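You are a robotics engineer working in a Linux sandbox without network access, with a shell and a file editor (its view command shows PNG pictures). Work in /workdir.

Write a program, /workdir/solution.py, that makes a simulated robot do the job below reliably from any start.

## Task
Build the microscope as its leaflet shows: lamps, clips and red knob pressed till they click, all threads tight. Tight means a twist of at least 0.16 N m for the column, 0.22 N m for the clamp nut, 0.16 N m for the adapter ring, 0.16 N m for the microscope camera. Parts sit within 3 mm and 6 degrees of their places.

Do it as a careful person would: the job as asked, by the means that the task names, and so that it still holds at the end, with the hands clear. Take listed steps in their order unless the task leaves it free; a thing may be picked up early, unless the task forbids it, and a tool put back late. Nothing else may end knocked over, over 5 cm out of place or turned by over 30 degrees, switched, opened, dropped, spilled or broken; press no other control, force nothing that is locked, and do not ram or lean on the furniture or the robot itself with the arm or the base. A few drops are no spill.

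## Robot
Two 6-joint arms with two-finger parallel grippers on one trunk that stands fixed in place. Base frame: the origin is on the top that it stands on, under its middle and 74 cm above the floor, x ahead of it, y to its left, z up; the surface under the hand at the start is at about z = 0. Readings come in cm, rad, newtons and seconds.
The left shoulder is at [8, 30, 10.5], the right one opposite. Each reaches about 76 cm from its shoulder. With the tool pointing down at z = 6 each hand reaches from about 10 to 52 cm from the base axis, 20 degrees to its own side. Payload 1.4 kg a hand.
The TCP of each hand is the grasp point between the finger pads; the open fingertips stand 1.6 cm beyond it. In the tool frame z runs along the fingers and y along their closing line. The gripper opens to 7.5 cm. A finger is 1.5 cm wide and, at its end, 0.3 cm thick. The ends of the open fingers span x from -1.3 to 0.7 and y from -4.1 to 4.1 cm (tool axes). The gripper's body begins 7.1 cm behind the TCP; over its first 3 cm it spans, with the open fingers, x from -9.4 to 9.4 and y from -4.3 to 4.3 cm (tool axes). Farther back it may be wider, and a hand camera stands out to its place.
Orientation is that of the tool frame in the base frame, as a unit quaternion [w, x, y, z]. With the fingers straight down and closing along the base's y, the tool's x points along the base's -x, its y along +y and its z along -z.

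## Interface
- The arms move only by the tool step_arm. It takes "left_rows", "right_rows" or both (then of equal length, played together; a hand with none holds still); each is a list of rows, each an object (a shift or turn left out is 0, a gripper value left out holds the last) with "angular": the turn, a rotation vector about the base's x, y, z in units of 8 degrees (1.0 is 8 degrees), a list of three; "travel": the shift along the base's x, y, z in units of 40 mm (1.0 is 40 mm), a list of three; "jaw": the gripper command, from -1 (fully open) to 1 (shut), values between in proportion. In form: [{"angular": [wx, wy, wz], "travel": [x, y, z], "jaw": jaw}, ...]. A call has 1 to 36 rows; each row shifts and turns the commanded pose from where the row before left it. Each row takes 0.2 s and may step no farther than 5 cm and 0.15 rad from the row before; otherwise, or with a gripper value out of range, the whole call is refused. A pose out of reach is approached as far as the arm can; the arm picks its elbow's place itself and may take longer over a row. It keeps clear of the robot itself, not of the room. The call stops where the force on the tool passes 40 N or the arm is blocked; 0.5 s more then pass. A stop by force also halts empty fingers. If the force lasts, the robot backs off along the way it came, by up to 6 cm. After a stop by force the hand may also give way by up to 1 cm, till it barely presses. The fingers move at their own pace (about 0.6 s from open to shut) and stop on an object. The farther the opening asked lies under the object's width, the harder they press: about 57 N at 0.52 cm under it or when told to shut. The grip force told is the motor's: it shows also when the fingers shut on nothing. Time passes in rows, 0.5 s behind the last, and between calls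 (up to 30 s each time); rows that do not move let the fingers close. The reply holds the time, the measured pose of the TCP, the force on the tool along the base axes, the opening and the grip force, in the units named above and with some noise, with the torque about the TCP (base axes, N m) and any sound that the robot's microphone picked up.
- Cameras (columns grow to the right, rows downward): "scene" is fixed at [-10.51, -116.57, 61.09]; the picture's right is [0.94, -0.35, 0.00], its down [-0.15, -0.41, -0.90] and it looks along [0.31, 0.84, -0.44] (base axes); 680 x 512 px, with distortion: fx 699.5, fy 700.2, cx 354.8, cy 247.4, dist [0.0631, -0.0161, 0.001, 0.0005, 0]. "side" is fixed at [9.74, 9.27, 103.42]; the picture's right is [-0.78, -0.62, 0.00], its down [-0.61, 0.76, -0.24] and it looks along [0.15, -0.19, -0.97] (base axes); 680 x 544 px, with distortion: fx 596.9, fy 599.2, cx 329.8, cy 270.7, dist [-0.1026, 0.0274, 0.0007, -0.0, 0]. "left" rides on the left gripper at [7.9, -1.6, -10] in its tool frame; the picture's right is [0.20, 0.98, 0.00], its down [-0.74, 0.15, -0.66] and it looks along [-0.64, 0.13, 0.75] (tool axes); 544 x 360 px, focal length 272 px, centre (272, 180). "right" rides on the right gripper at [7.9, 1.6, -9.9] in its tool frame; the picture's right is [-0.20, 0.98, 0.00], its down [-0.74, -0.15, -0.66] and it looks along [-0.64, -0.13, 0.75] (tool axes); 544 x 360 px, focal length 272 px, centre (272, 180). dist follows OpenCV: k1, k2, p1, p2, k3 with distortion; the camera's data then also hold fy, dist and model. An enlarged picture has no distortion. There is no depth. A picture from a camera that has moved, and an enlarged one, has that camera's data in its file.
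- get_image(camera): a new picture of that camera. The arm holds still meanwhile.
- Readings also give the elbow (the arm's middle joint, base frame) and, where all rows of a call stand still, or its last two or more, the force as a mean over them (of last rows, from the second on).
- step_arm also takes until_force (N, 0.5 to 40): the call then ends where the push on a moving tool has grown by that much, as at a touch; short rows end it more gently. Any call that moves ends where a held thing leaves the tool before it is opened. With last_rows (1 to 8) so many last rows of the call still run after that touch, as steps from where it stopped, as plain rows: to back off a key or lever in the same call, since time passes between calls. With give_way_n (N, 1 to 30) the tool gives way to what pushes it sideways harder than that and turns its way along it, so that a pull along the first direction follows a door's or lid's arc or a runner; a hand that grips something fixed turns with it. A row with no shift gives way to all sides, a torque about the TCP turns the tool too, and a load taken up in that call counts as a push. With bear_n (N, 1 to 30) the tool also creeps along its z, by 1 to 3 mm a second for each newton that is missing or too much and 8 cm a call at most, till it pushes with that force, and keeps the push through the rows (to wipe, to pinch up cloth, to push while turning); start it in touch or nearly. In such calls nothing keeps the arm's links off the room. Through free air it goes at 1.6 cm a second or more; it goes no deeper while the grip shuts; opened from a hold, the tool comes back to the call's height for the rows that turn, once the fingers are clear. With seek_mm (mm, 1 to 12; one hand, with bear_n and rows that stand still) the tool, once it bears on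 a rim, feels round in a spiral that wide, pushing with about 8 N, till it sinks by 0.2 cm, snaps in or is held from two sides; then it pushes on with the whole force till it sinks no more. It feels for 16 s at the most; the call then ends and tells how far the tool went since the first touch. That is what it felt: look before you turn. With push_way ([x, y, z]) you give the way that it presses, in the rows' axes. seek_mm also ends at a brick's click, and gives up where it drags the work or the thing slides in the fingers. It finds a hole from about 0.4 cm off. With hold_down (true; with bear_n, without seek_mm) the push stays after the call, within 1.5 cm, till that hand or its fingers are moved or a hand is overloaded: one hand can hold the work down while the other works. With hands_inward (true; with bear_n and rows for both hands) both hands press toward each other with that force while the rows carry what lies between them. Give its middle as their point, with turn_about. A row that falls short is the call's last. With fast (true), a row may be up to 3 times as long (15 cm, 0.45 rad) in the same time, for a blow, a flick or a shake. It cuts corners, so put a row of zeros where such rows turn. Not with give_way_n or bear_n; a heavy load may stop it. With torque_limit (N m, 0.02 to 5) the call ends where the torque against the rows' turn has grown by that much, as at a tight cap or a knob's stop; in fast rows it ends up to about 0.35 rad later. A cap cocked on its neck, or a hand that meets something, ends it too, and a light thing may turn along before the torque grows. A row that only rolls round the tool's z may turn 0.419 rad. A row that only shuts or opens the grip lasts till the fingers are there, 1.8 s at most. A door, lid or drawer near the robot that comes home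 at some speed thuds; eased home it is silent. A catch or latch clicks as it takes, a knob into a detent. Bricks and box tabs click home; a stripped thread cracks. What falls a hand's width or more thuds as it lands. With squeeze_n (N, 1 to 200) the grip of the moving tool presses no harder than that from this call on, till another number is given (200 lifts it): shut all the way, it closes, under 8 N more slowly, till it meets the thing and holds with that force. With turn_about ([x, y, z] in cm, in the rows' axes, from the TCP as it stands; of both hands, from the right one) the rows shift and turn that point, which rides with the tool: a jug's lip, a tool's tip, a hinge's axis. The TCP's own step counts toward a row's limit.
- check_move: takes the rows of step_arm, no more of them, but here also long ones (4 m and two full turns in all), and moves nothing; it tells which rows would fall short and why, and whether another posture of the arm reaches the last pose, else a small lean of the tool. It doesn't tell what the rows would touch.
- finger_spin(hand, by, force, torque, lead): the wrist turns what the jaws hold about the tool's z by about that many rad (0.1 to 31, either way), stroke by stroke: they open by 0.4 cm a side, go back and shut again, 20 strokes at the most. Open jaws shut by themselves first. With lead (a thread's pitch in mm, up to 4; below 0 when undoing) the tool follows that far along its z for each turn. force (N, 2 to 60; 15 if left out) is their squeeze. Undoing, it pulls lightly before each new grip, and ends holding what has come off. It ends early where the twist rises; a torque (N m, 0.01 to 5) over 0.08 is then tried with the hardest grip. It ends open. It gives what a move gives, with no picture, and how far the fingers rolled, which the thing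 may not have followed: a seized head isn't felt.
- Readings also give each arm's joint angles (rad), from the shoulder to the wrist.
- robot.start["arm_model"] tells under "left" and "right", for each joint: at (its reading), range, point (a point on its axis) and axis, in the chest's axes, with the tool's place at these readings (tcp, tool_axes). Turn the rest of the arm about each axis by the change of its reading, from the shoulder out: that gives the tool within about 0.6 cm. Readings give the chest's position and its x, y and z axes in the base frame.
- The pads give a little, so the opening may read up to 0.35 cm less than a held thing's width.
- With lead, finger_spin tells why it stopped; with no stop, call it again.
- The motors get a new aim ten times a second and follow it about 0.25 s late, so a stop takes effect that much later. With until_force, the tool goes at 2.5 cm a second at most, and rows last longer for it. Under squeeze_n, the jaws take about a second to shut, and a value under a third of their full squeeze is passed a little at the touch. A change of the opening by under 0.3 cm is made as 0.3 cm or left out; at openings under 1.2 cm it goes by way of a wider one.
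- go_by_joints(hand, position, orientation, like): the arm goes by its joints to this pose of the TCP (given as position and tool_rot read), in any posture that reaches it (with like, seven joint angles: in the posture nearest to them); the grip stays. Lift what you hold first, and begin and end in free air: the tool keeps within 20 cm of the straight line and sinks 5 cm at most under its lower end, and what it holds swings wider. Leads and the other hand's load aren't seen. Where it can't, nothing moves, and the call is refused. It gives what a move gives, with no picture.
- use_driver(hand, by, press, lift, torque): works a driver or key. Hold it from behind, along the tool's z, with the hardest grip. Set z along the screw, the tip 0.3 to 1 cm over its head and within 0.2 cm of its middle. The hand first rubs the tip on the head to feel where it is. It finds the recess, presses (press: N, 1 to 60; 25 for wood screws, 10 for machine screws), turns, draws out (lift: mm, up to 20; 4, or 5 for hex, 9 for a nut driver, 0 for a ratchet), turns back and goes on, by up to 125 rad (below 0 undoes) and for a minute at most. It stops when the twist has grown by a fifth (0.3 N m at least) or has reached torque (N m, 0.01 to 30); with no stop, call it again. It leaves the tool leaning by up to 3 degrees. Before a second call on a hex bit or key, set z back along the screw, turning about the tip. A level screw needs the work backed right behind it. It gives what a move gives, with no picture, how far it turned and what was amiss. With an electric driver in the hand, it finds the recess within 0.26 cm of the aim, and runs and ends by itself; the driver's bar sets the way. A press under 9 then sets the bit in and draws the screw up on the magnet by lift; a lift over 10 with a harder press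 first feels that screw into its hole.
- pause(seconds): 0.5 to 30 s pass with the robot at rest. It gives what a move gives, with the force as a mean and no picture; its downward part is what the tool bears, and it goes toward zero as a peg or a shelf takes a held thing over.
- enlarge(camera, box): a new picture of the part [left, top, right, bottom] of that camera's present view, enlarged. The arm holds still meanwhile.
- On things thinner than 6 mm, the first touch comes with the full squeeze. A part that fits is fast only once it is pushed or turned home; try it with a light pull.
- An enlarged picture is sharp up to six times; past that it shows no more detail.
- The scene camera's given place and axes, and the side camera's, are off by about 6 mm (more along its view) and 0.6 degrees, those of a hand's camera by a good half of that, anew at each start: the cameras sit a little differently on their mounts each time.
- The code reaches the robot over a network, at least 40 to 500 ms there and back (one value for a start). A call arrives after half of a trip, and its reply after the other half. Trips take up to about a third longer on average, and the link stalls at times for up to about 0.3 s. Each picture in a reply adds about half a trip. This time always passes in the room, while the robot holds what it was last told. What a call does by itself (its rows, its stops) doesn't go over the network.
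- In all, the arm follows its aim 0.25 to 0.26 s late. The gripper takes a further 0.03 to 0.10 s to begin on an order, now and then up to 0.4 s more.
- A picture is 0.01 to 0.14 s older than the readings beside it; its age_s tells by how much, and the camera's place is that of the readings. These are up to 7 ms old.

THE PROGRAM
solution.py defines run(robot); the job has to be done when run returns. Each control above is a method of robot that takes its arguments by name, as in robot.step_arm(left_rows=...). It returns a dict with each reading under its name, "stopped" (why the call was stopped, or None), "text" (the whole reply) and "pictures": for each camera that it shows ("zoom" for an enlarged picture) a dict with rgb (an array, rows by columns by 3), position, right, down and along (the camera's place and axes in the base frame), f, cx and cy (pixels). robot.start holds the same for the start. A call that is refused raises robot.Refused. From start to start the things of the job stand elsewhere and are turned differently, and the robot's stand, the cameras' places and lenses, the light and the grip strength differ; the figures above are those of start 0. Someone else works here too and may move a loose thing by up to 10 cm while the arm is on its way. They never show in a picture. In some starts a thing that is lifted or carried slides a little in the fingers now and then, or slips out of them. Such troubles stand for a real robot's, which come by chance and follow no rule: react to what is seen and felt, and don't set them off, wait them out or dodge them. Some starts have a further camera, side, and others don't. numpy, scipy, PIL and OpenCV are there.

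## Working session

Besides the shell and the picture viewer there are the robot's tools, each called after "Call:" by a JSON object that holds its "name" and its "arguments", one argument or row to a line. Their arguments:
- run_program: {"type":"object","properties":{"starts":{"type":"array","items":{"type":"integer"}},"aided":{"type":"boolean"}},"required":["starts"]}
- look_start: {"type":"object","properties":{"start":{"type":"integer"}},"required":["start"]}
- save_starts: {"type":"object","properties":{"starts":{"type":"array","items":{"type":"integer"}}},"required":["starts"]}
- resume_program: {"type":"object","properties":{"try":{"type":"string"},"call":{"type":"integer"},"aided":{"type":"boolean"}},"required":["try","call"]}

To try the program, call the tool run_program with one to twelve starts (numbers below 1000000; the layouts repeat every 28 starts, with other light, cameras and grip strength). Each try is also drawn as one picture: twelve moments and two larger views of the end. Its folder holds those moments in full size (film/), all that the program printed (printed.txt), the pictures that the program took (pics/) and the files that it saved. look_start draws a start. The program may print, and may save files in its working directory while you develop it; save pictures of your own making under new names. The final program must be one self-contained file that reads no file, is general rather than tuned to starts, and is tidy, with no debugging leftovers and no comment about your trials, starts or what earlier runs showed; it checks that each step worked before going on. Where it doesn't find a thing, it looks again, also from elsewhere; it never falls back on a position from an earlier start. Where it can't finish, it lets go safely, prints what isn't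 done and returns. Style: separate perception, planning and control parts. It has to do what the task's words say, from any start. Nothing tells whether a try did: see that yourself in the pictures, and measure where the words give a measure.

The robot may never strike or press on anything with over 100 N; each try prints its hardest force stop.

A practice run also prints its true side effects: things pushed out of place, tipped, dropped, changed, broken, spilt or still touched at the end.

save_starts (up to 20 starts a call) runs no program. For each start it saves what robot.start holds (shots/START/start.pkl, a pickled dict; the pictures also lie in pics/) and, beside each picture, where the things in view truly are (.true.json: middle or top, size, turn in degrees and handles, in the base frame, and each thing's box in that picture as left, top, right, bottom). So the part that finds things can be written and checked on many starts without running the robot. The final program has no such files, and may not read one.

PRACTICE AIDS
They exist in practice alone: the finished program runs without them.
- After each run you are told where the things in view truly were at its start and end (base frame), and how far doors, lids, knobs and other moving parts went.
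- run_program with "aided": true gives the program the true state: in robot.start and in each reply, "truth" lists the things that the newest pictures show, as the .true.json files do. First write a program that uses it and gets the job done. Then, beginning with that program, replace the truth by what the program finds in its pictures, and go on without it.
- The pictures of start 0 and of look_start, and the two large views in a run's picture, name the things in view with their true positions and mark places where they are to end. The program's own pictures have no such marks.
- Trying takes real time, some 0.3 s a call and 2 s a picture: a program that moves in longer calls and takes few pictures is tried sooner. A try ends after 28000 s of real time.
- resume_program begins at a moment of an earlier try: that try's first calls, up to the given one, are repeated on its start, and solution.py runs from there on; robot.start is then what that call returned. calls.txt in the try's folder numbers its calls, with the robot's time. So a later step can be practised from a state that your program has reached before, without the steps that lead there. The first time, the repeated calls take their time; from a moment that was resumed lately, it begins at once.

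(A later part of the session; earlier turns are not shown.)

```bash
cd /workdir && cat src/c_kit.py
```

```text
from b_solids import *

# =====================================================================================
# The kit.  Each part's origin is where its main axis meets its seat; z is up, and
# seen from the front of the microscope x points right and y away.
# =====================================================================================

COLUMN_AT, STAGE_AT, KNOB_AT = (0.0, 7.5), (0.0, -2.5), (5.8, -8.5)
CLIPS_AT, LAMPS_AT = ((-2.2, 1.8), (2.2, 1.8)), ((-5.8, 4.2), (5.8, 4.2))
TRAY_LAMPS, TRAY_CLIPS = ((-7.25, 2.25), (-2.5, 2.25)), ((2.5, 3.25), (7.0, 3.25))
TRAY_WASHER, TRAY_PLATE, TRAY_MONITOR, TRAY_COLUMN = (-6.2, -5.4), (2.0, -7.0), (3.0, 8.4), (-7.15, 8.1)
ARMS, ARM_LENGTH = ("lamp bracket", "focus arm", "screen bracket"), 10.0

SHAPES = {
    "base": Shape(
        slab((-8, 8), (-11, 11), (0.48, 2.0), 1.49, WHITE, 0.18),
        tube(3.05, 3.57, (2.0, 2.3), SLATE, STAGE_AT, 0.14),
        rod(1.7, (2.0, 2.58), STEEL, COLUMN_AT, 0.05), rod(0.48, (2.58, 4.05), STEEL, COLUMN_AT, 0.1),
        rod(0.8, (2.0, 2.28), STEEL, KNOB_AT), rod(0.3, (2.28, 3.32), STEEL, KNOB_AT, 0.12),
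        *[tube(0.32, 0.8, (2.0, 3.19), BLACK, at, 0.12) for at in LAMPS_AT],
        *[tube(0.22, 0.6, (2.0, 2.87), STEEL, at, 0.1) for at in CLIPS_AT]),
    "tray": Shape(
        slab((-9.5, 9.5), (-10, 10), (0, 0.6), 0.3, WOOD),
        *[tube(0.35, 0.8, (0.6, 1.9), WOOD, at) for at in TRAY_LAMPS],
        *[tube(0.25, 0.59, (0.6, 1.6), WOOD, at) for at in TRAY_CLIPS],
        rod(1.05, (0.6, 1.5), WOOD, TRAY_WASHER), rod(2.1, (0.6, 1.5), WOOD, TRAY_PLATE)),
    "knob": Shape(rod(1.11, (0, 1.67), RED, bevel=0.14)),
    "plate": Shape(rod(2.99, (0, 0.56), BLACK)),
    "clip": Shape(
        rod(0.58, (0, 1.24), STEEL, bevel=0.1), rod(0.2, (-0.7, 0), STEEL),
        Hull([(x, y, z + dz) for x in (-0.36, 0.36) for y, z in ((-0.4, 0.17), (-4.19, -0.12)) for dz in (-0.01, 0)],
             STEEL)),
    "lamp": Shape(
        rod(0.74, (0, 2.4), BLACK, bevel=0.14), rod(0.3, (-1.0, 0), BRASS), rod(0.26, (2.4, 4.61), BLACK),
        wire((0, 0, 4.61), (0, -0.3, 5.02), 0.26, BLACK), wire((0, -0.3, 5.02), (0, -1.0, 5.31), 0.26, BLACK),
        Lathe([(0, 0), (0.45, 0), (0.74, 0.29), (0.74, 1.98), (0.6, 1.98), (0, 1.98)], BLACK, (0, -1.0, 5.31),
              rot(EX * 120 * DEG), paint={4: WHITE})),
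    "column": Shape(Lathe([(0, 0), (1.41, 0), (1.41, 4.97), (1.0, 4.97), (1.0, 17.98), (0.7, 18.28), (0.38, 18.28),
                           (0.38, 19.86), (0.3, 19.98), (0, 19.98)], STEEL)),
    "collar": Shape(tube(1.05, 1.78, (0, 1.18), BLUE)),
    "lamp bracket": Shape(
        tube(1.04, 1.7, (0, 1.96), SLATE), box((-1.0, 1.0), (-6.8, -1.4), (0, 1.12), SLATE),
        Lathe([(2.28, 0), (3.3, 0), (3.3, 0.95), (3.0, 0.95), (2.86, 0.78), (2.86, 0.28), (2.28, 0.28), (2.28, 0)],
              SLATE, (0, -ARM_LENGTH, 0))),
    "spacer": Shape(tube(1.04, 1.5, (0, 4.47), BLACK)),
    "ring light": Shape(Lathe([(1.5, 0), (2.8, 0), (2.8, 2.19), (2.5, 2.19), (2.1, 2.19), (1.8, 2.19), (1.5, 1.88),
                               (1.5, 0)], WHITE, paint={3: BLACK})),
    "focus arm": Shape(
        tube(1.04, 1.8, (0, 3.96), WHITE), box((-1.48, 1.48), (-7.75, -1.55), (0, 2.93), WHITE),
        tube(1.94, 2.6, (0, 2.96), WHITE, (0, -ARM_LENGTH), 0.17),
        *[Lathe([(0, 1.48), (1.31, 1.48), (1.31, 2.65), (1.16, 2.8), (0, 2.8)], BLACK, (0, -4.5, 1.48),
                rot(EY * s * np.pi / 2)) for s in (-1, 1)]),
    "screen bracket": Shape(
        tube(1.04, 1.7, (0, 1.56), BLACK), box((1.3, 15.43), (-1.15, 1.15), (0, 0.66), BLACK),
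        *[box((3.5, 15.43), y, (0.66, 1.76), BLACK) for y in ((-1.15, -0.74), (0.74, 1.15))],
        *[box(x, (-1.15, 1.15), (0.66, 1.76), BLACK) for x in ((3.5, 3.92), (15.02, 15.43))]),
    "washer": Shape(tube(0.45, 1.5, (0, 0.28), BRASS)),
    "nut": Shape(Lathe([(0, 0), (1.19, 0), (1.19, 0.8), (1.8, 0.8), (1.8, 2.08), (1.6, 2.28), (0, 2.28)], BLACK)),
    "lens": Shape(Lathe([(0, 0), (1.5, 0), (1.5, 1.0), (1.9, 1.42), (1.9, 1.86), (1.9, 2.08), (1.9, 5.97), (2.2, 5.97),
                         (2.2, 6.48), (1.71, 6.48), (1.71, 8.89), (1.21, 8.89), (1.21, 9.34), (1.09, 9.46),
                         (0.9, 9.46), (0, 9.46)], BLACK,
                        paint={4: BRASS, 6: STEEL, 7: STEEL, 8: STEEL, 11: STEEL, 12: STEEL, 13: STEEL})),
    "adapter": Shape(Lathe([(0, 0), (1.78, 0), (1.78, 1.78), (1.2, 1.78), (1.2, 2.23), (1.09, 2.35), (0.88, 2.35),
                            (0, 2.35)], PEWTER, paint={6: SOOT})),
    "camera": Shape(
        rod(1.69, (0, 0.79), BLACK), pebble(2.39, (0.79, 4.19), 0.3, BLUE),
        *[box((-1.87, 1.87), (y - 0.1, y + 0.1), (4.15, 4.21), BLACK) for y in 0.6 * np.arange(-2.5, 3)]),
    "monitor": Shape(box((-5.45, 5.45), (-0.7, 0.7), (0, 7.15), STEEL),
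                     box((-4.98, 4.98), (-0.72, -0.7), (1.75, 6.75), BLACK)),
}


# How the parts on the tray stand on it, and how the others lie on the table: yaw and its range either way.
ON_TRAY = {
    "plate": upright(*TRAY_PLATE, 1.5), "washer": upright(*TRAY_WASHER, 1.5), "column": upright(*TRAY_COLUMN, 0.6),
    "monitor": upright(*TRAY_MONITOR, 0.8),
    **{f"lamp {i + 1}": upright(*at, 1.9) for i, at in enumerate(TRAY_LAMPS)},
    **{f"clip {i + 1}": upright(*at, 1.6) for i, at in enumerate(TRAY_CLIPS)}}
ON_TABLE = {"base": (-90, 24), "tray": (-90, 24), "focus arm": (-90, 30), "lamp bracket": (-90, 30),
            "screen bracket": (-90, 36), "ring light": (0, 0), "lens": (0, 0), "camera": (0, 87), "collar": (0, 0),
            "knob": (0, 0), "spacer": (0, 0), "nut": (0, 0), "adapter": (0, 0)}


def kind(name):
    return name.rstrip(" 12")


def shape_of(name):
    return SHAPES[kind(name)]


@lru_cache(32)
def is_round(name):
    return all(isinstance(s, Lathe) and np.allclose(s.frame, np.eye(4)) for s in shape_of(name).solids)


def height_of(name):
    return shape_of(name).skin(1.0)[:, 2].max()


@lru_cache(32)
def has_no_top(name):
    """Whether a part is the same upside down."""
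    skin = shape_of(name).skin(0.3) * (1, 1, -1) + EZ * height_of(name)
    return is_round(name) and np.abs(shape_of(name).solids[0].distance(skin)).max() < 0.01


def shows_yaw(name):
    return not is_round(name)


def laid_out(name):
    """The poses in which a thing may stand at the start."""
    middle, wide = ON_TABLE[name]
    return [[upright(0, 0, 0, yaw * DEG) for yaw in np.arange(middle - wide, middle + wide + 1, 6)]]


def stable_sides(name):
    """The directions in a part that may point down when it lies on the table."""
    skin = shape_of(name).skin(0.3)
    hull, sides = ConvexHull(skin), []
    corners = skin[hull.vertices] - skin.mean(0)
    for normal in sorted(hull.equations[:, :3], key=lambda normal: (corners @ normal).max()):
        down = unit((np.hypot(*normal[:2]), 0, normal[2])) if is_round(name) else normal
        rocked = [frame_along((0, 0, 0), down)[:3, :3] @ unit((np.cos(a), np.sin(a), 4)) for a in np.arange(12) * 30 * DEG]
        if all(down @ side < 0.9 for side in sides) and (corners @ np.transpose(rocked)).max(0).min() > 0.995 * (corners @ down).max():
            sides.append(down)
    return sorted([side for side in sides if side[2] < 0.99 or not has_no_top(name)], key=lambda side: side[2])


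def any_way(name):
    """The poses in which a thing may lie: for each side that it can rest on, its turns about the vertical."""
    skin = shape_of(name).skin(0.3)
    poses = []
    for down in [-EZ] if name in ("base", "tray") else stable_sides(name):
        turn = Rotation.align_vectors([-EZ], [down])[0].as_matrix()
        rest = pose(-EZ * (skin @ turn[2]).min() * (name != "base"), turn)
        yaws = [0] if is_round(name) and abs(down[2]) > 0.99 else np.arange(0, 360, 6) * DEG
        poses.append([upright(0, 0, 0, yaw) @ rest for yaw in yaws])
    return poses


# =====================================================================================
# The robot's own shape.  Hand parts are in the tool frame.
# =====================================================================================

OPEN = 7.5
FINGER_TIP = [(0.61, 0, 1.44), (0.61, 0.29, 1.44), (-0.57, 0, 1.44), (-0.57, 0.29, 1.44)]
FINGER_WAIST = [(0.5, 0.04, -0.84), (0.5, 0.73, -0.84), (-2.53, 0.04, -0.84), (-2.53, 0.45, -0.84)]
FINGER_ROOT = [(0.71, 0.38, -5.7), (0.71, 2.49, -5.7), (-7.17, 0.44, -5.7), (-7.17, 1.68, -5.7)]
CAMERA_MOUNT = {
    "left": pose((7.896, -1.64, -10.035), Rotation.from_matrix(np.transpose(
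        [(0.203, 0.9792, 0), (-0.7385, 0.1531, -0.6566), (-0.643, 0.1332, 0.7542)])).as_matrix()),
    "right": pose((7.901, 1.629, -9.914), Rotation.from_matrix(np.transpose(
        [(-0.2027, 0.9792, 0), (-0.7385, -0.1529, -0.6567), (-0.6431, -0.1331, 0.7542)])).as_matrix())}
LINK_RADIUS = 3.6
MAST = Shape(rod(5.0, (0, 8), BLACK), rod(2.8, (8, 60), BLACK))


def camera_stalk(hand):
    return np.array([(-1.6, -0.5 * SIDE[hand], -13.0), (8.9, -1.8 * SIDE[hand], -11.1)])


@lru_cache(64)
def fingers_shape(opening):
    return Shape(*[Hull((np.array(corners) + (0, opening / 2, 0)) * (1, side, 1), BLACK) for side in (-1, 1)
                   for corners in (FINGER_TIP + FINGER_WAIST, FINGER_WAIST + FINGER_ROOT)])


@lru_cache(64)
def palm_shape(opening):
    half = max(4.7, opening / 2 + 2.6)
    return Shape(box((-9.4, 0.9), (-half, half), (-8.5, -5.3), BLACK), rod(2.9, (-19.5, -8.5), BLACK, (-4.4, 0)),
                 box((-9.4, -7.3), (-2, 2), (-11.5, -8.5), BLACK))


@lru_cache(2)
def camera_shape(hand):
    root, end = camera_stalk(hand)
    return Shape(wire(root, end, 0.7, BLACK), wire(end - (1.5, 0, 0), end + (1.5, 0, 0), 1.8, BLACK))


@lru_cache(8)
def link_shape(length):
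    return Shape(rod(LINK_RADIUS, (-3, length + 3), BLACK))


def skeleton(hand, q):
    """The tool's pose, and points along the arm: foot, shoulder, elbow, wrist, knuckle and the end of its motor."""
    tool, points, axes = chain(hand, q)
    return tool, np.vstack([points[:5], points[4] + 6.2 * SIDE[hand] * axes[4]])


def link_things(hand, q):
    """The links of an arm as (shape, place) pairs."""
    points = skeleton(hand, q)[1]
    return [(link_shape(round(np.linalg.norm(b - a))), frame_along(a, b)) for a, b in zip(points, points[1:])]
```

```bash
cd /workdir && cat src/d_sight.py src/e_belief.py
```

```text
from c_kit import *

# =====================================================================================
# Perception, part 1: pictures, and shapes fitted to their edges.
# =====================================================================================


class View:
    """One picture of a hand's camera."""

    def __init__(self, picture, hand, camera, hidden_by=()):
        self.rgb, self.hand, self.camera, self.hidden_by = picture["rgb"], hand, camera, list(hidden_by)
        self.f, self.centre = float(picture["f"]), np.array([picture["cx"], picture["cy"]]) - 0.5
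        self.size = np.array(self.rgb.shape[1::-1])
        self.tone = cv2.GaussianBlur(np.log(self.rgb.astype(np.float32) + 25), (0, 0), 0.8)
        self.level = cv2.GaussianBlur(self.rgb.astype(np.float32) / 255, (0, 0), 0.7)

    def reduced(self, times):
        small = cv2.resize(self.rgb, None, fx=1 / times, fy=1 / times, interpolation=cv2.INTER_AREA)
        cx, cy = (self.centre + 0.5) / times
        return View(dict(rgb=small, f=self.f / times, cx=cx, cy=cy), self.hand, self.camera, self.hidden_by)

    def project(self, points):
        c = apply(inv(self.camera), points)
        return self.centre + self.f * c[..., :2] / np.maximum(c[..., 2:], 1e-3)

    def rays(self, pixels):
        return unit(np.c_[(pixels - self.centre) / self.f, np.ones(len(pixels))]) @ self.camera[:3, :3].T

    def inside(self, pixels, margin=2):
        return ((pixels > margin) & (pixels < self.size - 1 - margin)).all(-1)

    def sample(self, pixels, image=None):
        image = self.tone if image is None else image
        flat = pixels.reshape(-1, 2).astype(np.float32)
        padded = np.vstack([flat, np.zeros((-len(flat) % 1024 or 1024, 2), np.float32)]).reshape(-1, 1024, 2)
        values = cv2.remap(image, padded, None, cv2.INTER_LINEAR, borderMode=cv2.BORDER_REPLICATE)
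        return values.reshape(padded.size // 2, -1)[:len(flat)].reshape(*pixels.shape[:-1], values[0, 0].size)

    def motion(self, place, points):
        """How the pixels of a thing's points move with a twist of the thing: (point, 2, 6)."""
        local = inv(self.camera) @ place
        c = apply(local, points)
        slope = np.zeros((len(c), 2, 3))
        slope[:, 0, 0] = slope[:, 1, 1] = 1
        slope[:, :, 2] = -c[:, :2] / c[:, 2:]
        slope = (slope * self.f / c[:, 2, None, None]) @ local[:3, :3]
        return np.concatenate([slope, np.cross(points[:, None], slope)], axis=2)

    def pixel_size(self, point):
        """The length that a pixel spans at a point."""
        return max(apply(inv(self.camera), point)[2], 5.0) / self.f


class Outline:
    """The edges of a shape that should show in a view, with the colour step expected at each."""

    def __init__(self, view, shape, place, around=(), most=300, rim_only=False):
        eye, scale = view.camera[:3, 3], view.pixel_size(apply(place, shape.middle))
        points, tangents = shape.edges(place, eye, 3.0 * scale)
        keep = np.flatnonzero(view.inside(view.project(apply(place, points)), 4))
        keep = keep[thinned(len(keep), 3 * most)]
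        points, tangents = points[keep], tangents[keep]
        world = apply(place, points)
        pixels = view.project(world)
        normals = unit(view.project(world + 0.01 * tangents @ place[:3, :3].T) - pixels)[:, ::-1] * (1, -1)
        probes = np.vstack([pixels + k * normals for k in (0, -1.2, 1.2, -2.6, 2.6)])
        things = [(shape, place), *around, *view.hidden_by]
        length, which, colour = (a.reshape(5, len(points), *a.shape[1:]) for a in cast(things, eye, view.rays(probes)))
        depth = np.linalg.norm(world - eye, axis=1)
        covered = (which[1:] > 0) & (length[1:] < depth - 0.3 - 6 * scale)
        seen = (length[0] > depth - 0.06 - 2 * scale) & ~covered.any(0)
        tone = np.log(colour + 25)
        step = tone[2] - tone[1]
        steady = (np.abs(tone[3] - tone[1]).max(1) < 0.12) & (np.abs(tone[4] - tone[2]).max(1) < 0.12)
        free = (which[1] < 0) != (which[2] < 0)
        dark = np.where((which[1] < 0)[:, None], colour[2], colour[1]).max(1) < 90
        step[free] = np.where(dark[free, None], np.where(which[1, free] < 0, -0.5, 0.5)[:, None], 0)
        strength = np.linalg.norm(step, axis=1)
        jump = np.abs(np.minimum(length[1], 1e3) - np.minimum(length[2], 1e3)) > 0.6 + 12 * scale
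        plain = free if rim_only else free | (strength > 0.2) | jump & (strength > 0.1)
        keep = np.flatnonzero(seen & steady & plain)
        keep = keep[thinned(len(keep), most)]
        self.view, self.points, self.normals = view, points[keep], normals[keep]
        self.firm = (free | (np.abs(colour[2] - colour[1]).max(1) > 40))[keep]
        self.step = np.where((strength[keep] > 0.45)[:, None], unit(step[keep]), 0)

    def strength(self, change):
        return np.where(self.step.any(1), np.maximum((change * self.step).sum(-1), 0), np.linalg.norm(change, axis=-1))

    def response(self, pixels, width=1.0):
        """How well, from 0 to 1, the picture shows each edge at these pixels (..., edge, 2), give or take a width."""
        across = 0.8 * width * self.normals
        change = self.strength(self.view.sample(pixels + across) - self.view.sample(pixels - across))
        return np.minimum(change / (0.2 * width ** 0.3), 1)

    def match(self, pixels, span):
        """For each edge the offset along its normal of the likeliest step in the picture (nan if none)."""
        offsets = np.arange(-np.ceil(span) - 1, np.ceil(span) + 1.01, 0.5)
        spots = pixels + offsets[:, None, None] * self.normals
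        along, level = self.normals[:, ::-1] * (1, -1), self.view.level
        r = self.strength(sum(self.view.sample(spots + k * along + 0.8 * self.normals, level)
                              - self.view.sample(spots + k * along - 0.8 * self.normals, level) for k in (-1, 0, 1)) / 3)
        peak = (r[1:-1] >= r[:-2]) & (r[1:-1] > r[2:]) & (r[1:-1] > 0.022)
        near = np.exp(-0.5 * (offsets[1:-1, None] / (0.6 * span + 0.5)) ** 2)
        merit = np.where(peak, np.sqrt(np.minimum(r[1:-1], 0.25)) * near, 0)
        best, column = merit.argmax(0) + 1, np.arange(len(pixels))
        a, b, c = r[best - 1, column], r[best, column], r[best + 1, column]
        found = offsets[best] + 0.25 * (a - c) / np.minimum(a - 2 * b + c, -1e-9)
        return np.where(merit.max(0) > 0, found, np.nan)


def thinned(count, most):
    return np.linspace(0, count - 1, min(count, most)).astype(int)


class Fit:
    """A shape's place as a picture shows it, starting from a guess and the guess's covariance.

    place is the result, information and pull its weight and gradient as twists of the shape, share the part
    of its edges that were found, and surprise how far it lies from the guess in standard deviations."""

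    def __init__(self, view, shape, guess, doubt, around=(), rim_only=False):
        self.view, self.place, self.share, self.count, self.surprise = view, guess, 0.0, 0, 0.0
        scale = view.pixel_size(apply(guess, shape.middle))
        self.tolerance = max(1.0, 0.04 / scale)
        left = self.hunt(shape, doubt, around, rim_only)
        outline = Outline(view, shape, self.place, around, 150, rim_only)
        if len(outline.points) < 12:
            return
        weight = np.linalg.inv(doubt + 1e-9 * np.eye(6))
        slopes = np.einsum("ni,nij->nj", outline.normals, view.motion(self.place, outline.points))
        span = min(2.5 * np.sqrt(np.einsum("ni,ij,nj->n", slopes, left, slopes).max()), 14)
        for span in np.geomspace(max(span, 3 * self.tolerance), 2 * self.tolerance, 3 if span < 7 else 5):
            outline = Outline(view, shape, self.place, around, 300, rim_only)
            if len(outline.points) < 12:
                return
            offsets = outline.match(view.project(apply(self.place, outline.points)), span)
            slopes = np.einsum("ni,nij->nj", outline.normals, view.motion(self.place, outline.points))
            found, offsets = np.isfinite(offsets), np.nan_to_num(offsets)
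            away, x = untwist(inv(guess) @ self.place), np.zeros(6)
            for width in (0.6, 0.4, 0.3, 0.3):
                w = found / (1 + ((offsets - slopes @ x) / (width * span)) ** 2) ** 2 / (0.45 * span) ** 2
                self.information = slopes.T @ (slopes * w[:, None])
                x = np.linalg.solve(self.information + weight, slopes.T @ (w * offsets) - weight @ away)
            self.place, misses = self.place @ twist(x), offsets - slopes @ x
        self.pull, self.count = slopes.T @ (w * misses), len(misses)
        self.share = np.average(found & (np.abs(misses) < self.tolerance), weights=0.2 + 0.8 * outline.firm)
        self.surprise = np.sqrt((away + x) @ weight @ (away + x))
        self.blur(shape, scale)

    def hunt(self, shape, doubt, around, rim_only):
        """Try the outline at the places that the doubt allows, from coarse to fine; tells the doubt that is left."""
        for _ in range(4):
            values, vectors = np.linalg.eigh(doubt)
            root = vectors * np.sqrt(np.maximum(values, 0))
            outline = Outline(self.view, shape, self.place, around, 100, rim_only)
            if len(outline.points) < 12:
                break
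            slopes = np.einsum("ni,nij->nj", outline.normals, self.view.motion(self.place, outline.points)) @ root
            _, gains, ways = np.linalg.svd(slopes / np.sqrt(len(slopes)), full_matrices=False)
            if gains[0] < 1.3 * self.tolerance:
                break
            step = 1.3
            while np.prod(1 + 2 * np.floor(3.2 * gains / step)) > 9000:
                step *= 1.15
            counts = np.floor(3.2 * gains / step)
            grid = np.stack(np.meshgrid(*[np.arange(-n, n + 1) * step / gain for n, gain in zip(counts, gains + 1e-9)]), -1)
            grid = grid.reshape(-1, 6)[(grid.reshape(-1, 6) ** 2).sum(1) < 13]
            twists = grid @ ways @ root.T
            turns = Rotation.from_rotvec(twists[:, 3:]).as_matrix()
            pixels = self.view.project(apply(self.place, outline.points @ turns.transpose(0, 2, 1) + twists[:, None, :3]))
            merit = outline.response(pixels, max(1.0, 0.55 * step)).mean(1) - 0.008 * (grid ** 2).sum(1)
            self.place = self.place @ twist(twists[merit.argmax()])
            root = root @ ways.T * np.minimum(1, 0.6 * step / (gains + 1e-9))
            doubt = root @ root.T
        return doubt

    def blur(self, shape, scale):
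        """Allow for errors that all edges share: those of the shape's measures and of the picture's sharpness."""
        sight = shape.middle - apply(inv(self.place), self.view.camera[:3, 3])
        slack = np.hypot(0.012, 0.12 * scale)
        floor = np.diag(np.repeat([slack, 1.3 * slack / shape.reach], 3) ** 2)
        floor[:3, :3] += np.outer(sight, sight) * (1.3 * slack / shape.reach) ** 2
        about = carry(pose(shape.middle))
        soften = np.linalg.inv(np.eye(6) + self.information @ about @ floor @ about.T)
        self.information, self.pull = soften @ self.information, soften @ self.pull
from d_sight import *

# =====================================================================================
# Perception, part 2: one Kalman filter over the arms' errors and the places of things.
# =====================================================================================


def spread(shift, turn):
    """Covariance of a twist from standard deviations (cm, degrees), each one number or three."""
    return np.diag(np.r_[np.broadcast_to(shift, 3), np.broadcast_to(turn, 3) * DEG] ** 2)


class ArmError:
    """True joint angles less read ones: offsets, sag under weight, play, and a rest that drifts with posture."""

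    DRIFT = np.array([0.05, 0.05, 0.05, 0.08, 0.08, 0.08]) * DEG
    DOUBT = np.r_[np.array([1.2, 1.5, 1.5, 2.0, 2.0, 2.0, 0.1, 0.15, 0.5, 0.5, 0.1, 0.05, 0.05]) * DEG, DRIFT]
    FREE_JOINTS = [0, 4, 5]

    def __init__(self, hand):
        self.hand, self.q, self.side_of_play = hand, None, np.zeros(6)
        self.x = np.zeros(len(self.DOUBT))

    def terms(self, q):
        eye = np.eye(6)
        return np.c_[eye, np.diag(gravity_torques(self.hand, q))[:, 1:5],
                     np.diag(-self.side_of_play)[:, self.FREE_JOINTS], eye]

    def true_joints(self, q=None):
        q = self.q if q is None else q
        return q + self.terms(q) @ self.x

    def read_joints(self, true):
        q = true - self.terms(true) @ self.x
        return true - self.terms(q) @ self.x

    def slopes(self):
        _, points, axes = chain(self.hand, self.true_joints())
        return np.c_[np.cross(points, axes), axes].T @ self.terms(self.q)


class Belief:
    """Frames hang on each other, on the table (None) or on a wrist (the hand's name)."""

    def __init__(self):
        self.cov, self.slots = np.zeros((0, 0)), {}
        self.local, self.parent, self.lost = {}, {}, set()
        self.errors = {hand: ArmError(hand) for hand in SIDE}
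        self.opening = dict.fromkeys(SIDE, OPEN)
        for hand in SIDE:
            self.renew(hand, np.diag(ArmError.DOUBT ** 2))
            self.put(hand + " fingers", np.eye(4), spread(0.04, 0.1), hand)
            self.put(hand + " eye", CAMERA_MOUNT[hand], spread((0.19, 0.19, 0.42), 0.25), hand)
        for name in ON_TABLE:
            self.put(name, np.eye(4), spread(1, 1))
            self.forget(name)
        for name, local in ON_TRAY.items():
            self.put(name, local, spread((0.15, 0.15, 0.03), 2.5 if "lamp" in name else (0.5, 0.5, 2.5)), "tray")

    def renew(self, name, cov):
        if name not in self.slots:
            self.slots[name] = slice(len(self.cov), len(self.cov) + len(cov))
            self.cov = np.pad(self.cov, (0, len(cov)))
        slot = self.slots[name]
        self.cov[slot], self.cov[:, slot] = 0, 0
        self.cov[slot, slot] = cov

    def put(self, name, local, doubt, parent=None):
        """Set a frame afresh on its parent."""
        self.renew(name, doubt)
        self.local[name], self.parent[name] = local, parent
        self.lost.discard(name)

    def hang(self, name, parent):
        """Hang a frame on another parent where it is."""
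        change = self.slopes(name, parent)
        self.local[name], self.parent[name] = inv(self.place(parent)) @ self.place(name), parent
        slot = self.slots[name]
        self.cov[slot] = change @ self.cov
        self.cov[:, slot] = self.cov @ change.T

    def loosen(self, name, doubt):
        self.cov[self.slots[name], self.slots[name]] += doubt

    def forget(self, name):
        self.local[name], self.parent[name] = self.place(name), None
        self.lost.add(name)

    def knows(self, name):
        return self.root(name) not in self.lost

    def names(self):
        return [name for name in self.local if kind(name) in SHAPES and self.knows(name)]

    def riders(self, name):
        """The things that hang on a thing, also by way of others."""
        children = [child for child, parent in self.parent.items() if parent == name and kind(child) in SHAPES]
        return children + [rider for child in children for rider in self.riders(child)]

    def with_fittings(self, name):
        """The shape of a thing together with the low things on it."""
        fittings = [(shape_of(rider), self.local[rider]) for rider in self.riders(name) if self.parent[rider] == name]
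        return Shape(*shape_of(name).solids, *[solid.moved(local) for shape, local in fittings for solid in shape.solids
                                               if apply(local, shape.skin(1.0))[:, 2].max() < 7.8])

    def lineage(self, name):
        """A frame and all that it hangs on, down to a thing on the table or a hand."""
        return [name] if name in SIDE or self.parent[name] is None else [name, *self.lineage(self.parent[name])]

    def root(self, name):
        return self.lineage(name)[-1]

    def clashing(self, shape, place):
        """The known things that a shape would run into."""
        skin = apply(place, shape.skin(1.0))
        return [name for name in self.names() if shape_of(name).distance(self.place(name), skin, 0) < -0.25]

    def held(self, hand):
        return [name for name in self.names() if self.root(name) == hand]

    def things(self, leave_out=()):
        return [(shape_of(name), self.place(name)) for name in self.names() if name not in leave_out]

    def hand_things(self, hand, tool=None, opening=None):
        tool = self.place(hand + " fingers") if tool is None else tool
        opening = round(self.opening[hand] if opening is None else opening, 1)
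        return [(fingers_shape(opening), tool), (palm_shape(opening), tool)]

    def arm_things(self, hand, q=None, opening=None):
        q = self.errors[hand].true_joints() if q is None else q
        tool = chain(hand, q)[0]
        return [*self.hand_things(hand, tool, opening), (camera_shape(hand), tool), *link_things(hand, q)]

    def place(self, name):
        if name is None:
            return np.eye(4)
        if name in SIDE:
            return chain(name, self.errors[name].true_joints())[0]
        return self.place(self.parent[name]) @ self.local[name]

    def world_slopes(self, name):
        slopes = np.zeros((6, len(self.cov)))
        while name is not None and name not in SIDE:
            slopes[:, self.slots[name]] = carry(self.place(name))
            name = self.parent[name]
        if name is not None:
            slopes[:, self.slots[name]] = self.errors[name].slopes()
        return slopes

    def slopes(self, name, seen_from):
        """How the state moves a frame against another one, as a twist of the first."""
        return carry(inv(self.place(name))) @ (self.world_slopes(name) - self.world_slopes(seen_from))

    def doubt(self, name, seen_from):
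        slopes = self.slopes(name, seen_from)
        return slopes @ self.cov @ slopes.T

    def read_joints(self, hand, q):
        error = self.errors[hand]
        if error.q is not None and np.abs(q - error.q).max() < 0.0015:
            return
        if error.q is not None:
            error.side_of_play = np.clip(error.side_of_play + (q - error.q) / (0.15 * DEG), -1, 1)
            kept = np.exp(-np.abs(q - error.q) / 0.25 - np.abs(q - error.q).max() / 0.6)
            rows = np.arange(self.slots[hand].stop - 6, self.slots[hand].stop)
            error.x[-6:] *= kept
            self.cov[rows] *= kept[:, None]
            self.cov[:, rows] *= kept
            self.cov[rows, rows] += (1 - kept ** 2) * ArmError.DRIFT ** 2 + (q != error.q) * 0.0003 ** 2
        error.q = q

    def shift(self, x):
        for name, slot in self.slots.items():
            if name in SIDE:
                self.errors[name].x += x[slot]
            else:
                self.local[name] = self.local[name] @ twist(x[slot])

    def fuse(self, name, seen_from, relative, information, pull=np.zeros(6)):
        """Take in a measurement of a frame's place in another frame."""
        total = np.zeros(len(self.cov))
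        for _ in range(3):
            slopes = self.slopes(name, seen_from)
            miss = untwist(inv(self.place(name)) @ self.place(seen_from) @ relative) + slopes @ total
            gain = self.cov @ slopes.T @ np.linalg.inv(np.eye(6) + information @ slopes @ self.cov @ slopes.T)
            step = gain @ (information @ miss + pull) - total
            self.shift(step)
            total += step
        self.cov = self.cov - gain @ information @ slopes @ self.cov
        self.cov = (self.cov + self.cov.T) / 2
```

```bash
cd /workdir && cat src/f_find.py src/g_plan.py
```

```text
from e_belief import *

# =====================================================================================
# Perception, part 3: searching a picture for a thing whose place is not known.
# =====================================================================================

PICTURE, FOCAL = np.array([544, 360]), 272.4
KIT_AREA, TABLE_AREA = ((9.0, 53.0), (-58.0, 37.0)), ((-4.0, 60.0), (-62.0, 45.0))


class Paint:
    """Spots on a shape and round it, with the colour that the shape has there."""

    def __init__(self, view, shape, place, around=(), most=14):
        eye, middle = view.camera[:3, 3], apply(place, shape.middle)
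        corners = view.project(apply(place, shape.skin(1.0)))
        low, high = corners.min(0), corners.max(0)
        step = np.sqrt(np.prod(high - low)) / 36
        grid = np.stack(np.meshgrid(*[np.arange(a - 6 * step, b + 6 * step, step) for a, b in zip(low, high)]), -1)
        rays = view.rays(grid.reshape(-1, 2))
        length, which, colour = cast([(shape, place), *around], eye, rays)
        tone = np.log(colour + 25).astype(np.float32)
        picture, own, near = tone.reshape(*grid.shape[:2], 3), (which == 0).reshape(grid.shape[:2]), np.ones((3, 3), np.uint8)
        even = (cv2.dilate(picture, near) - cv2.erode(picture, near)).max(2) < 0.3
        inner = np.flatnonzero(cv2.erode(np.uint8(own), near) & even)
        apart = cv2.distanceTransform(np.uint8(~own), cv2.DIST_L2, 3).ravel()
        outer = np.flatnonzero((apart > 2.5) & (apart < 4.5) & (which < 0))
        hue = np.round((tone[inner, 0] - tone[inner, 2]) / 0.8) + 5 * (colour[inner].max(1) < 90)
        groups = sorted([inner[hue == h] for h in np.unique(hue)], key=len, reverse=True)
        groups = [g for g in groups if len(g) > 0.03 * len(inner)]
        random = np.random.default_rng(0)
        groups = [random.permutation(g)[:most if i == 0 else most // 3] for i, g in enumerate(groups)]
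        groups.append(random.permutation(outer)[:most // 2])
        spots = np.concatenate(groups)
        depth = np.where(which[spots] == 0, length[spots], np.linalg.norm(middle - eye))
        self.points = apply(inv(place), eye + depth[:, None] * rays[spots])
        self.group = np.repeat(np.arange(len(groups)), [len(g) for g in groups])
        self.tone, self.around = tone[spots], self.group == len(groups) - 1
        self.tone[self.around] = np.median(tone[groups[0]], axis=0)

    def agreement(self, view, pixels, free):
        """How well, from 0 to 1, the picture has these colours at the pixels (..., spot, 2) that are free."""
        miss = view.sample(pixels) - self.tone
        light = miss.mean(-1)
        hue = ((miss - light[..., None]) ** 2).sum(-1) / (0.17 + 0.3 * self.tone.std(1)) ** 2
        like = np.exp(-0.5 * (hue + (np.maximum(np.abs(light + 0.05) - 0.3, 0) / 0.2) ** 2))
        shares = [((like * free)[..., self.group == g].sum(-1) + 0.25) / (free[..., self.group == g].sum(-1) + 0.5)
                  for g in range(self.group.max() + 1)]
        merit = shares[0] * (1 - 0.5 * shares[-1])
        for share in shares[1:-1] if self.around.any() else ():
            merit = merit * (0.5 + 0.5 * share)
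        return merit


def free_map(view, things):
    """A coarse picture that is 1 where no thing is in the way."""
    grid = np.stack(np.meshgrid(*[np.arange(2, n, 4) for n in view.size]), -1)
    free = cast(things, view.camera[:3, 3], view.rays(grid.reshape(-1, 2)))[1] < 0
    return cv2.erode(np.uint8(free.reshape(grid.shape[:2])), np.ones((2, 2)))


def is_free(view, free, pixels):
    cells = np.clip((pixels + 0.5) * free.shape[::-1] / view.size, 0, np.subtract(free.shape[::-1], 1)).astype(int)
    return view.inside(pixels, 1) & (free[cells[..., 1], cells[..., 0]] > 0)


def scan(view, shape, rests, area, free, most=3):
    """The likeliest places of a shape in a view; rests are the poses that it may have over a point of the table."""
    eye = view.camera[:3, 3]
    size = np.ptp(apply(rests[0], shape.skin(1.0)), axis=0)
    step = max(0.05 * size[:2].max(), 0.18)
    spots = np.stack(np.meshgrid(*[np.arange(*span, step) for span in area], [0.0]), -1).reshape(-1, 3)
    lifted = spots + EZ * apply(rests[0], shape.middle)[2]
    spots = spots[is_free(view, free, view.project(lifted)) & (unit(eye - lifted)[:, 2] > 0.35)]
    if not len(spots):
        return []
    rests = [shifted(rest, -apply(rest, shape.middle) * (1, 1, 0)) for rest in rests]
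    small = view.reduced(int(np.clip(0.9 * step / view.pixel_size(np.median(spots, axis=0)), 1, 6)))
    tiles = np.unique(np.round(unit(eye - spots)[:, :2] / np.clip(2.6 / size[2], 0.3, 3)), axis=0, return_inverse=True)[1].ravel()
    hopes = []
    for tile in range(tiles.max() + 1):
        some = spots[tiles == tile]
        for index, rest in enumerate(rests):
            if index % 6 == 0:
                paint = Paint(view, shape, shifted(rests[min(index + 3, len(rests) - 1)], some.mean(0)))
            pixels = small.project(apply(rest, paint.points) + some[:, None])
            shown = is_free(small, free, pixels)
            merit = paint.agreement(small, pixels, shown) * np.minimum(shown.mean(1) / 0.7, 1) ** 2
            hopes += [(merit[i], index, some[i]) for i in np.argsort(-merit)[:600] if merit[i] > 0.15]
    bunches = {}
    for merit, index, spot in sorted(hopes, key=lambda hope: -hope[0])[:4000]:
        bunches.setdefault((index // 6, *np.round(spot[:2] / 7)), []).append((merit, shifted(rests[index], spot)))
    peaks = []
    for bunch in [bunch[:200] for bunch in bunches.values()][:14]:
        outline = Outline(small, shape, bunch[0][1], most=80)
        if len(outline.points) >= 12:
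            pixels = small.project(np.array([apply(place, outline.points) for _, place in bunch]))
            merits = outline.response(pixels).mean(1) * np.sqrt([merit for merit, _ in bunch])
            peaks.append((merits.max(), bunch[merits.argmax()][1]))
    best = []
    for merit, place in sorted(peaks, key=lambda peak: -peak[0]):
        if all(gap(place, other)[0] > 1.0 or gap(place, other)[1] > 0.4 for _, other in best):
            best.append((merit, place))
    return [place for merit, place in best[:most] if merit > 0.6 * best[0][0]]


def in_plane(place, shift, yaw, height=0.02, tilt=0.15):
    """Covariance of a thing that stands on something level."""
    turn = carry(pose(turn=place[:3, :3].T))
    return turn @ spread((shift, shift, height), (tilt, tilt, yaw)) @ turn.T


def likeness(fit, shape, around=()):
    """How much, from 0 to 1, a fit looks like the thing itself."""
    if fit.count < 20:
        return 0.0
    view, paint = fit.view, Paint(fit.view, shape, fit.place, [*around, *fit.view.hidden_by], 45)
    pixels = view.project(apply(fit.place, paint.points))
    skin = apply(fit.place, shape.skin(1.0))
    skin = skin[thinned(len(skin), 150)]
    shown = view.inside(view.project(skin)).mean() * share_seen(view.camera[:3, 3], skin, [*around, *view.hidden_by])
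    return (fit.share * np.sqrt(paint.agreement(view, pixels, view.inside(pixels)))
            * min(1, shown / (0.6 if shape.reach > 10 else 0.8)))


class Eyes:
    """Takes pictures with the hands' cameras and keeps the belief in step with them."""

    def __init__(self, robot, belief):
        self.robot, self.belief, self.hints, self.seen = robot, belief, {}, set()

    def view(self, picture, hand):
        belief = self.belief
        return View(picture, hand, belief.place(hand + " eye"), self.in_the_way(hand))

    def in_the_way(self, hand):
        """What a hand's camera sees of the robot."""
        belief = self.belief
        own_arm = link_things(hand, belief.errors[hand].true_joints())[:2]
        return [*belief.hand_things(hand), *own_arm, *belief.arm_things(OTHER[hand]), (MAST, np.eye(4))]

    def picture(self, hand):
        return self.view(self.robot.get_image(camera=hand)["pictures"][hand], hand)

    def close_up(self, hand, points, margin=1.0):
        """An enlarged picture round some points."""
        local = apply(inv(self.belief.place(hand + " eye")), points)
        pixels = PICTURE / 2 + FOCAL * local[:, :2] / np.maximum(local[:, 2:], 1)
        size = np.ptp(pixels, axis=0) + 2 * margin * FOCAL / max(local[:, 2].min(), 5)
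        size = PICTURE * np.clip((size / PICTURE).max(), 1 / 5, 1)
        if size[0] > 0.8 * PICTURE[0]:
            return self.picture(hand)
        corner = np.clip((pixels.min(0) + pixels.max(0) - size) / 2, 0, PICTURE - size)
        reply = self.robot.enlarge(camera=hand, box=[int(a) for a in (*corner, *(corner + size))])
        return self.view(reply["pictures"]["zoom"], hand)

    def fit(self, view, name, shape=None, **options):
        belief, eye = self.belief, view.hand + " eye"
        view.camera = belief.place(eye)
        view.hidden_by = self.in_the_way(view.hand)
        if name.endswith("fingers"):
            view.hidden_by = view.hidden_by[1:]
        return Fit(view, shape or shape_of(name), belief.place(name), belief.doubt(name, eye),
                   belief.things([name]), **options)

    def accept(self, name, fit):
        view = fit.view
        self.belief.fuse(name, view.hand + " eye", inv(view.camera) @ fit.place, fit.information, fit.pull)

    def measure(self, view, name, least=0.62):
        """Fit a known thing in a view and take the result in if it is sound."""
        fit = self.fit(view, name)
        fit.sound = fit.count >= 25 and fit.share >= least and fit.surprise < 5.5
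        if fit.sound:
            self.accept(name, fit)
            self.seen.add(self.belief.root(name))
        return fit

    def measure_widely(self, view, name):
        """Fit a thing that may lie some way off the place where it is believed to be."""
        arms = [link for link in self.belief.lineage(name) if link in ARMS and self.belief.parent[link] == "base"]
        slack = [(name, spread((0.07, 0.07, 0.25) if arms else 0.35, 3))] + [(arm, spread(0, (0, 0, 4))) for arm in arms]
        for link, more in slack:
            self.belief.loosen(link, more)
        found = self.measure(view, name, 0.7).sound
        for link, more in () if found else slack:
            self.belief.loosen(link, -more)
        return found

    def measure_fingers(self, view):
        name, opening = view.hand + " fingers", self.belief.opening[view.hand]
        fit = self.fit(view, name, fingers_shape(round(opening, 2)), rim_only=True)
        if fit.share > 0.75 and fit.surprise < 5.5:
            self.accept(name, fit)

    def measure_all(self, view):
        """Fit the known things that a view shows fairly large, the surest first."""
        belief = self.belief
        shown = [name for name in belief.names()
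                 if view.inside(view.project(apply(belief.place(name), shape_of(name).middle)), -20)
                 and shape_of(name).reach > 12 * view.pixel_size(belief.place(name)[:3, 3])]
        return {name: self.measure(view, name, 0.7) for name in sorted(shown, key=lambda n: -shape_of(n).reach)}

    def sightings(self, view, name, shape, poses, area):
        """The places in an area of the table where a view may show a thing, as (likeness, fit), the likeliest first."""
        belief, eye, others, found = self.belief, view.hand + " eye", self.belief.things(), []
        view.camera = belief.place(eye)
        free = free_map(view, view.hidden_by + others)
        for side, rests in enumerate(poses):
            for place in scan(view, shape, rests, area, free):
                if all(shape_of(other).reach < shape.reach for other in belief.clashing(shape, place)):
                    belief.put(name, place, in_plane(place, 0.1 * shape.reach + 0.2, 4))
                    fit = Fit(view, shape, place, belief.doubt(name, eye), others)
                    fit.rest, fit.doubt, fit.odds = place, belief.doubt(name, eye), 0.85 if side else 1.0
                    found.append((fit.odds * likeness(fit, shape, others), fit))
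                    belief.forget(name)
        return sorted(found, key=lambda sighting: -sighting[0])

    def search(self, view, name, poses, area, sure):
        """Look for a thing in a view, and closer at what is likeliest; an unsure sighting is kept as a hint."""
        belief, shape = self.belief, self.belief.with_fittings(name)
        for merit, first in self.sightings(view, name, shape, poses, area)[:1]:
            if merit < 0.3:
                break
            others = belief.things(belief.clashing(shape, first.place))
            close = self.close_up(view.hand, apply(first.place, shape.skin(1.0)), 1.5)
            fit = Fit(close, shape, first.place, first.doubt / 10, others)
            log("sighting", name, close.n, merit, first.odds * likeness(fit, shape, others), fit.share, fit.place[:2, 3])
            merit = first.odds * likeness(fit, shape, others)
            if merit > sure:
                place = turned(first.rest, EZ * rotvec(fit.place @ inv(first.rest))[2], first.rest[:3, 3])
                belief.put(name, pose((*fit.place[:2, 3], place[2, 3]), place[:3, :3]), in_plane(place, 5, 8))
                self.accept(name, fit)
                self.hints.pop(name, None)
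                return True
            if merit > max(0.3, self.hints.get(name, (0,))[0]):
                self.hints[name] = merit, apply(fit.place, shape.middle)
        return False
from f_find import *

# =====================================================================================
# Planning, part 1: clearance, paths and viewpoints.  Joints and poses are the true ones.
# =====================================================================================

JOINT_LEVER = np.array([42.0, 42.0, 34.0, 22.0, 18.0, 10.0])
JOINT_MARGIN = 0.05


class Trouble(Exception):
    """A step that did not come off."""


class NoWay(Trouble):
    """A move that can't be planned."""


@lru_cache(1)
def keep_out():
    """Points that fence off the robot's mast, the leaflets at the back and the bench to the left."""
    up, along = np.mgrid[0:30:0.9, -34:60:0.9].reshape(2, -1)
    leaflets = np.c_[np.where(along < 34, 51.0, 47.0) + 0.6 * up, along, up][(along < 15) | (along > 34)]
    others = Shape(box((13, 60), (37, 62), (0, 3.5), BLACK), box((50.5, 60), (14, 37), (0, 5), BLACK), *MAST.solids)
    return np.vstack([leaflets, others.skin(0.9)])


class Body:
    """Balls that stand for a hand and what it holds, bunched for a quick first test."""

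    def __init__(self, points, radii):
        self.points, self.radii = points, np.broadcast_to(radii, len(points))
        self.bunch = np.unique(np.floor(points / 4), axis=0, return_inverse=True)[1].ravel()
        members = [self.bunch == i for i in range(self.bunch.max() + 1)]
        self.middles = np.array([points[m].mean(0) for m in members])
        self.reaches = np.array([(np.linalg.norm(points[m] - middle, axis=1) + self.radii[m]).max()
                                 for m, middle in zip(members, self.middles)])

    def holding(self, shape, place):
        skin = apply(place, shape.skin(0.5))
        return Body(np.vstack([self.points, skin]), np.r_[self.radii, np.full(len(skin), 0.05)])


@lru_cache(64)
def hand_body(hand, opening):
    fingers = fingers_shape(opening)
    tips, roots = fingers.skin(0.4), fingers.skin(0.9)
    groups = [(tips[tips[:, 2] > -1.0], 0.03), (roots[roots[:, 2] <= -1.0], 0.15),
              (palm_shape(opening).skin(1.3), 0.3), (camera_shape(hand).skin(1.0), 0.2)]
    return Body(np.vstack([p for p, _ in groups]), np.concatenate([np.full(len(p), r) for p, r in groups]))


def segment_distance(points, a, b):
    s = np.clip((points - a) @ (b - a) / ((b - a) @ (b - a)), 0, 1)
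    return np.linalg.norm(points - a - s[:, None] * (b - a), axis=1)


class Room:
    """All that one arm has to keep clear of."""

    def __init__(self, belief, hand, leave_out=(), extra=(), other_arm=True, swept=(), apart=1.5, floor=0.0):
        self.belief, self.hand, self.floor = belief, hand, floor
        things = belief.things([*leave_out, *belief.held(hand)])
        points = [keep_out(), *[apply(place, shape.skin(0.3 if shape.reach < 11 else 0.4)) for shape, place in things],
                  *[apply(place, shape.skin(0.9)) for shape, place in extra]]
        self.trees = [(cKDTree(np.vstack(points), balanced_tree=False, compact_nodes=False), 0.0)]
        if other_arm:
            points = [apply(place, shape.skin(1.3)) for shape, place in [*belief.arm_things(OTHER[hand]), *swept]]
            self.trees.append((cKDTree(np.vstack(points), balanced_tree=False, compact_nodes=False), apart))

    def body(self, opening=None):
        """The hand as it is now, with what it holds."""
        belief = self.belief
        body = hand_body(self.hand, round(belief.opening[self.hand] if opening is None else opening, 1))
        for name in belief.held(self.hand):
            body = body.holding(shape_of(name), inv(belief.place(self.hand)) @ belief.place(name))
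        return body

    def reach(self, tool, margin=JOINT_MARGIN):
        """Joints for a tool pose, or None where the arm doesn't get there with some joint travel to spare."""
        q = joints_for(self.hand, tool)
        if joint_room(q) < 0 or joint_room(self.belief.errors[self.hand].read_joints(q)) < margin:
            return None
        return q

    def clearance(self, q, body, limit=3.0):
        tool, joints = skeleton(self.hand, q)
        middles, points = apply(tool, body.middles), apply(tool, body.points)
        own = np.minimum(segment_distance(middles, joints[0], joints[1]) - 4.6,
                         segment_distance(middles, joints[1], joints[2]) - 3.8) - 0.6 * body.reaches
        links = np.vstack([np.linspace(joints[1], joints[2], 8)[2:], np.linspace(joints[2], joints[3], 9)[1:],
                           np.linspace(joints[4], joints[5], 3)])
        lens = apply(tool, camera_stalk(self.hand)[1:])
        least = min(limit, own.min(), segment_distance(lens, joints[2], joints[3])[0] - 4.6,
                    (points[:, 2] - body.radii).min() - self.floor, links[:, 2].min() - LINK_RADIUS)
        for tree, apart in self.trees:
            def distances(spots, radii):
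                return tree.query(spots, distance_upper_bound=max(least + apart, 0) + np.max(radii))[0] - radii - apart

            near = (distances(middles, body.reaches) < least)[body.bunch]
            least = min(least, distances(links, LINK_RADIUS).min())
            if near.any():
                least = min(least, distances(points[near], body.radii[near]).min())
        return least

    def hides(self, eye, spot):
        """Whether something stands between an eye and the surroundings of a spot."""
        return self.trees[0][0].query(np.linspace(eye, spot + 3 * unit(eye - spot), 12), distance_upper_bound=1)[0].min() < 0.9

    def sweep(self, a, b, body):
        """How far any point of the hand goes, about, between two postures."""
        corners = body.middles[thinned(len(body.middles), 12)]
        tracks = np.array([apply(chain(self.hand, q)[0], corners) for q in np.linspace(a, b, 3)])
        return np.linalg.norm(np.diff(tracks, axis=0), axis=2).sum(0).max() * 1.1 + 1e-3

    def path(self, start, goal, body, rounds=3):
        """Postures from start to goal between which the arm can go straight by its joints."""
        for wanted, count in ((2.2, 120), (1.6, 250), (1.0, 500))[:rounds]:
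            route = Route(self, body, start, goal, wanted).search(count)
            if route:
                return route
        raise NoWay(f"no free path for the {self.hand} arm")


class Route:
    """A search from both ends for a way that keeps a wanted clearance, less only where the ends force it to."""

    def __init__(self, room, body, start, goal, wanted):
        self.room, self.body, self.start, self.goal, self.wanted = room, body, start, goal, wanted
        self.ends = [(q, room.clearance(q, body) - 0.15) for q in (start, goal)]
        self.random = np.random.default_rng(0)

    def spare(self, q):
        need = min(self.wanted, *[clear + 0.08 * effort(q, end) for end, clear in self.ends])
        return self.room.clearance(q, self.body, self.wanted + 2.5) - need

    def advance(self, a, b):
        """b if the arm gets there from a, or else a posture on the way there."""
        length, s, safe = self.room.sweep(a, b, self.body), 0.0, 0.0
        while s < 1:
            spare = self.spare(a + s * (b - a))
            if spare < 0:
                return a + 0.7 * safe * (b - a)
            s, safe = s + (spare + 0.25 * self.wanted) / length, s
        return b

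    def waypoints(self, count):
        """Postures to route through: the ends raised or drawn back, and random ones round the direct way."""
        tools = [chain(self.room.hand, q)[0] for q in (self.start, self.goal)]
        found = [self.room.reach(shifted(tool, far * (-tool[:3, 2] if back else EZ)))
                 for far in (2.5, 6) for back in (False, True) for tool in tools]
        for _ in range(count):
            s, wide = np.clip(self.random.uniform(-0.3, 1.3), 0, 1), self.random.uniform(0.1, 1.3)
            aside = wide * self.random.normal((0, -0.25, -0.1, -0.1, 0, 0), (0.2, 0.3, 0.3, 0.3, 0.25, 0.3))
            found.append(np.clip(self.start + s * (self.goal - self.start) + aside, JOINT_LOW + 0.12, JOINT_HIGH - 0.12))
        return (q for q in found if q is not None and knuckle_out(self.room.hand, q) > 7 and self.spare(q) > 0.2)

    def search(self, count):
        if self.advance(self.start, self.goal) is self.goal:
            return [self.start, self.goal]
        trees = [[self.start]], [[self.goal]]
        for target in self.waypoints(count):
            branches = []
            for tree in trees:
                branch = min(tree, key=lambda way: effort(way[-1], target))
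                branches.append(branch + [self.advance(branch[-1], target)])
                if effort(*branches[-1][-2:]) > 1:
                    tree.append(branches[-1])
            if all(branch[-1] is target for branch in branches):
                return self.shortened(branches[0] + branches[1][-2::-1])
        return None

    def shortened(self, way):
        for _ in range(12):
            i = 0
            while i < len(way) - 2:
                j = next(j for j in range(len(way) - 1, i, -1) if j == i + 1 or self.advance(way[i], way[j]) is way[j])
                way, i = way[:i + 1] + way[j:], i + 1
            if len(way) > 2:
                k = self.random.integers(1, len(way) - 1)
                nearer = way[k] + 0.3 * (way[k - 1] + self.random.uniform() * (way[k + 1] - way[k - 1]) - way[k])
                if self.advance(way[k - 1], nearer) is nearer and self.advance(nearer, way[k + 1]) is way[k + 1]:
                    way = way[:k] + [nearer] + way[k + 1:]
        return way


def knuckle_out(hand, q):
    _, joints, axes = chain(hand, q)
    return (joints[4] - joints[0]) @ np.cross(axes[1], EZ)


def effort(a, b):
    return np.linalg.norm((a - b) * JOINT_LEVER)


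def viewpoints(room, points, distance, dislike, things=()):
    """Unlike postures from which a hand's camera sees some points, the best first.

    dislike rates the directions from the points to the eye."""
    belief, hand, target = room.belief, room.hand, np.mean(points, axis=0)
    now, mount, body = belief.errors[hand].true_joints(), belief.local[hand + " eye"], room.body()
    options = []
    for heading in np.arange(0, 360, 15) * DEG:
        for lean in np.arange(-50, 71, 10) * DEG:
            turn = tool_turn(heading, lean)
            for column in (0, -0.55, 0.55):
                ray = unit((column, -0.3, 1))
                way = -turn @ mount[:3, :3] @ ray
                rating = dislike(way)
                for far in (0.85, 1, 1.2, 1.5, 1.9) if rating < 9 else ():
                    q = joints_for(hand, pose(target - turn @ apply(mount, ray * far * distance), turn))
                    if joint_room(q) > 0.12:
                        options.append((rating + 2 * abs(far - 1) + abs(column) + effort(q, now) / 60, q))
    ready, given = [], []
    for cost, q in sorted(options, key=lambda option: option[0]) + [(np.inf, None)]:
        while ready and ready[0][0] <= cost:
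            best = ready.pop(0)[1]
            if all(effort(best, old) > 22 for old in given):
                given.append(best)
                yield best
        if q is not None and knuckle_out(hand, q) > 8 and room.clearance(q, body) > 2.0:
            hidden = 1 - share_seen(apply(chain(hand, q)[0], mount[:3, 3]), np.array(points), things)
            ready = sorted(ready + [(cost + 4 * hidden, q)], key=lambda option: option[0])
```

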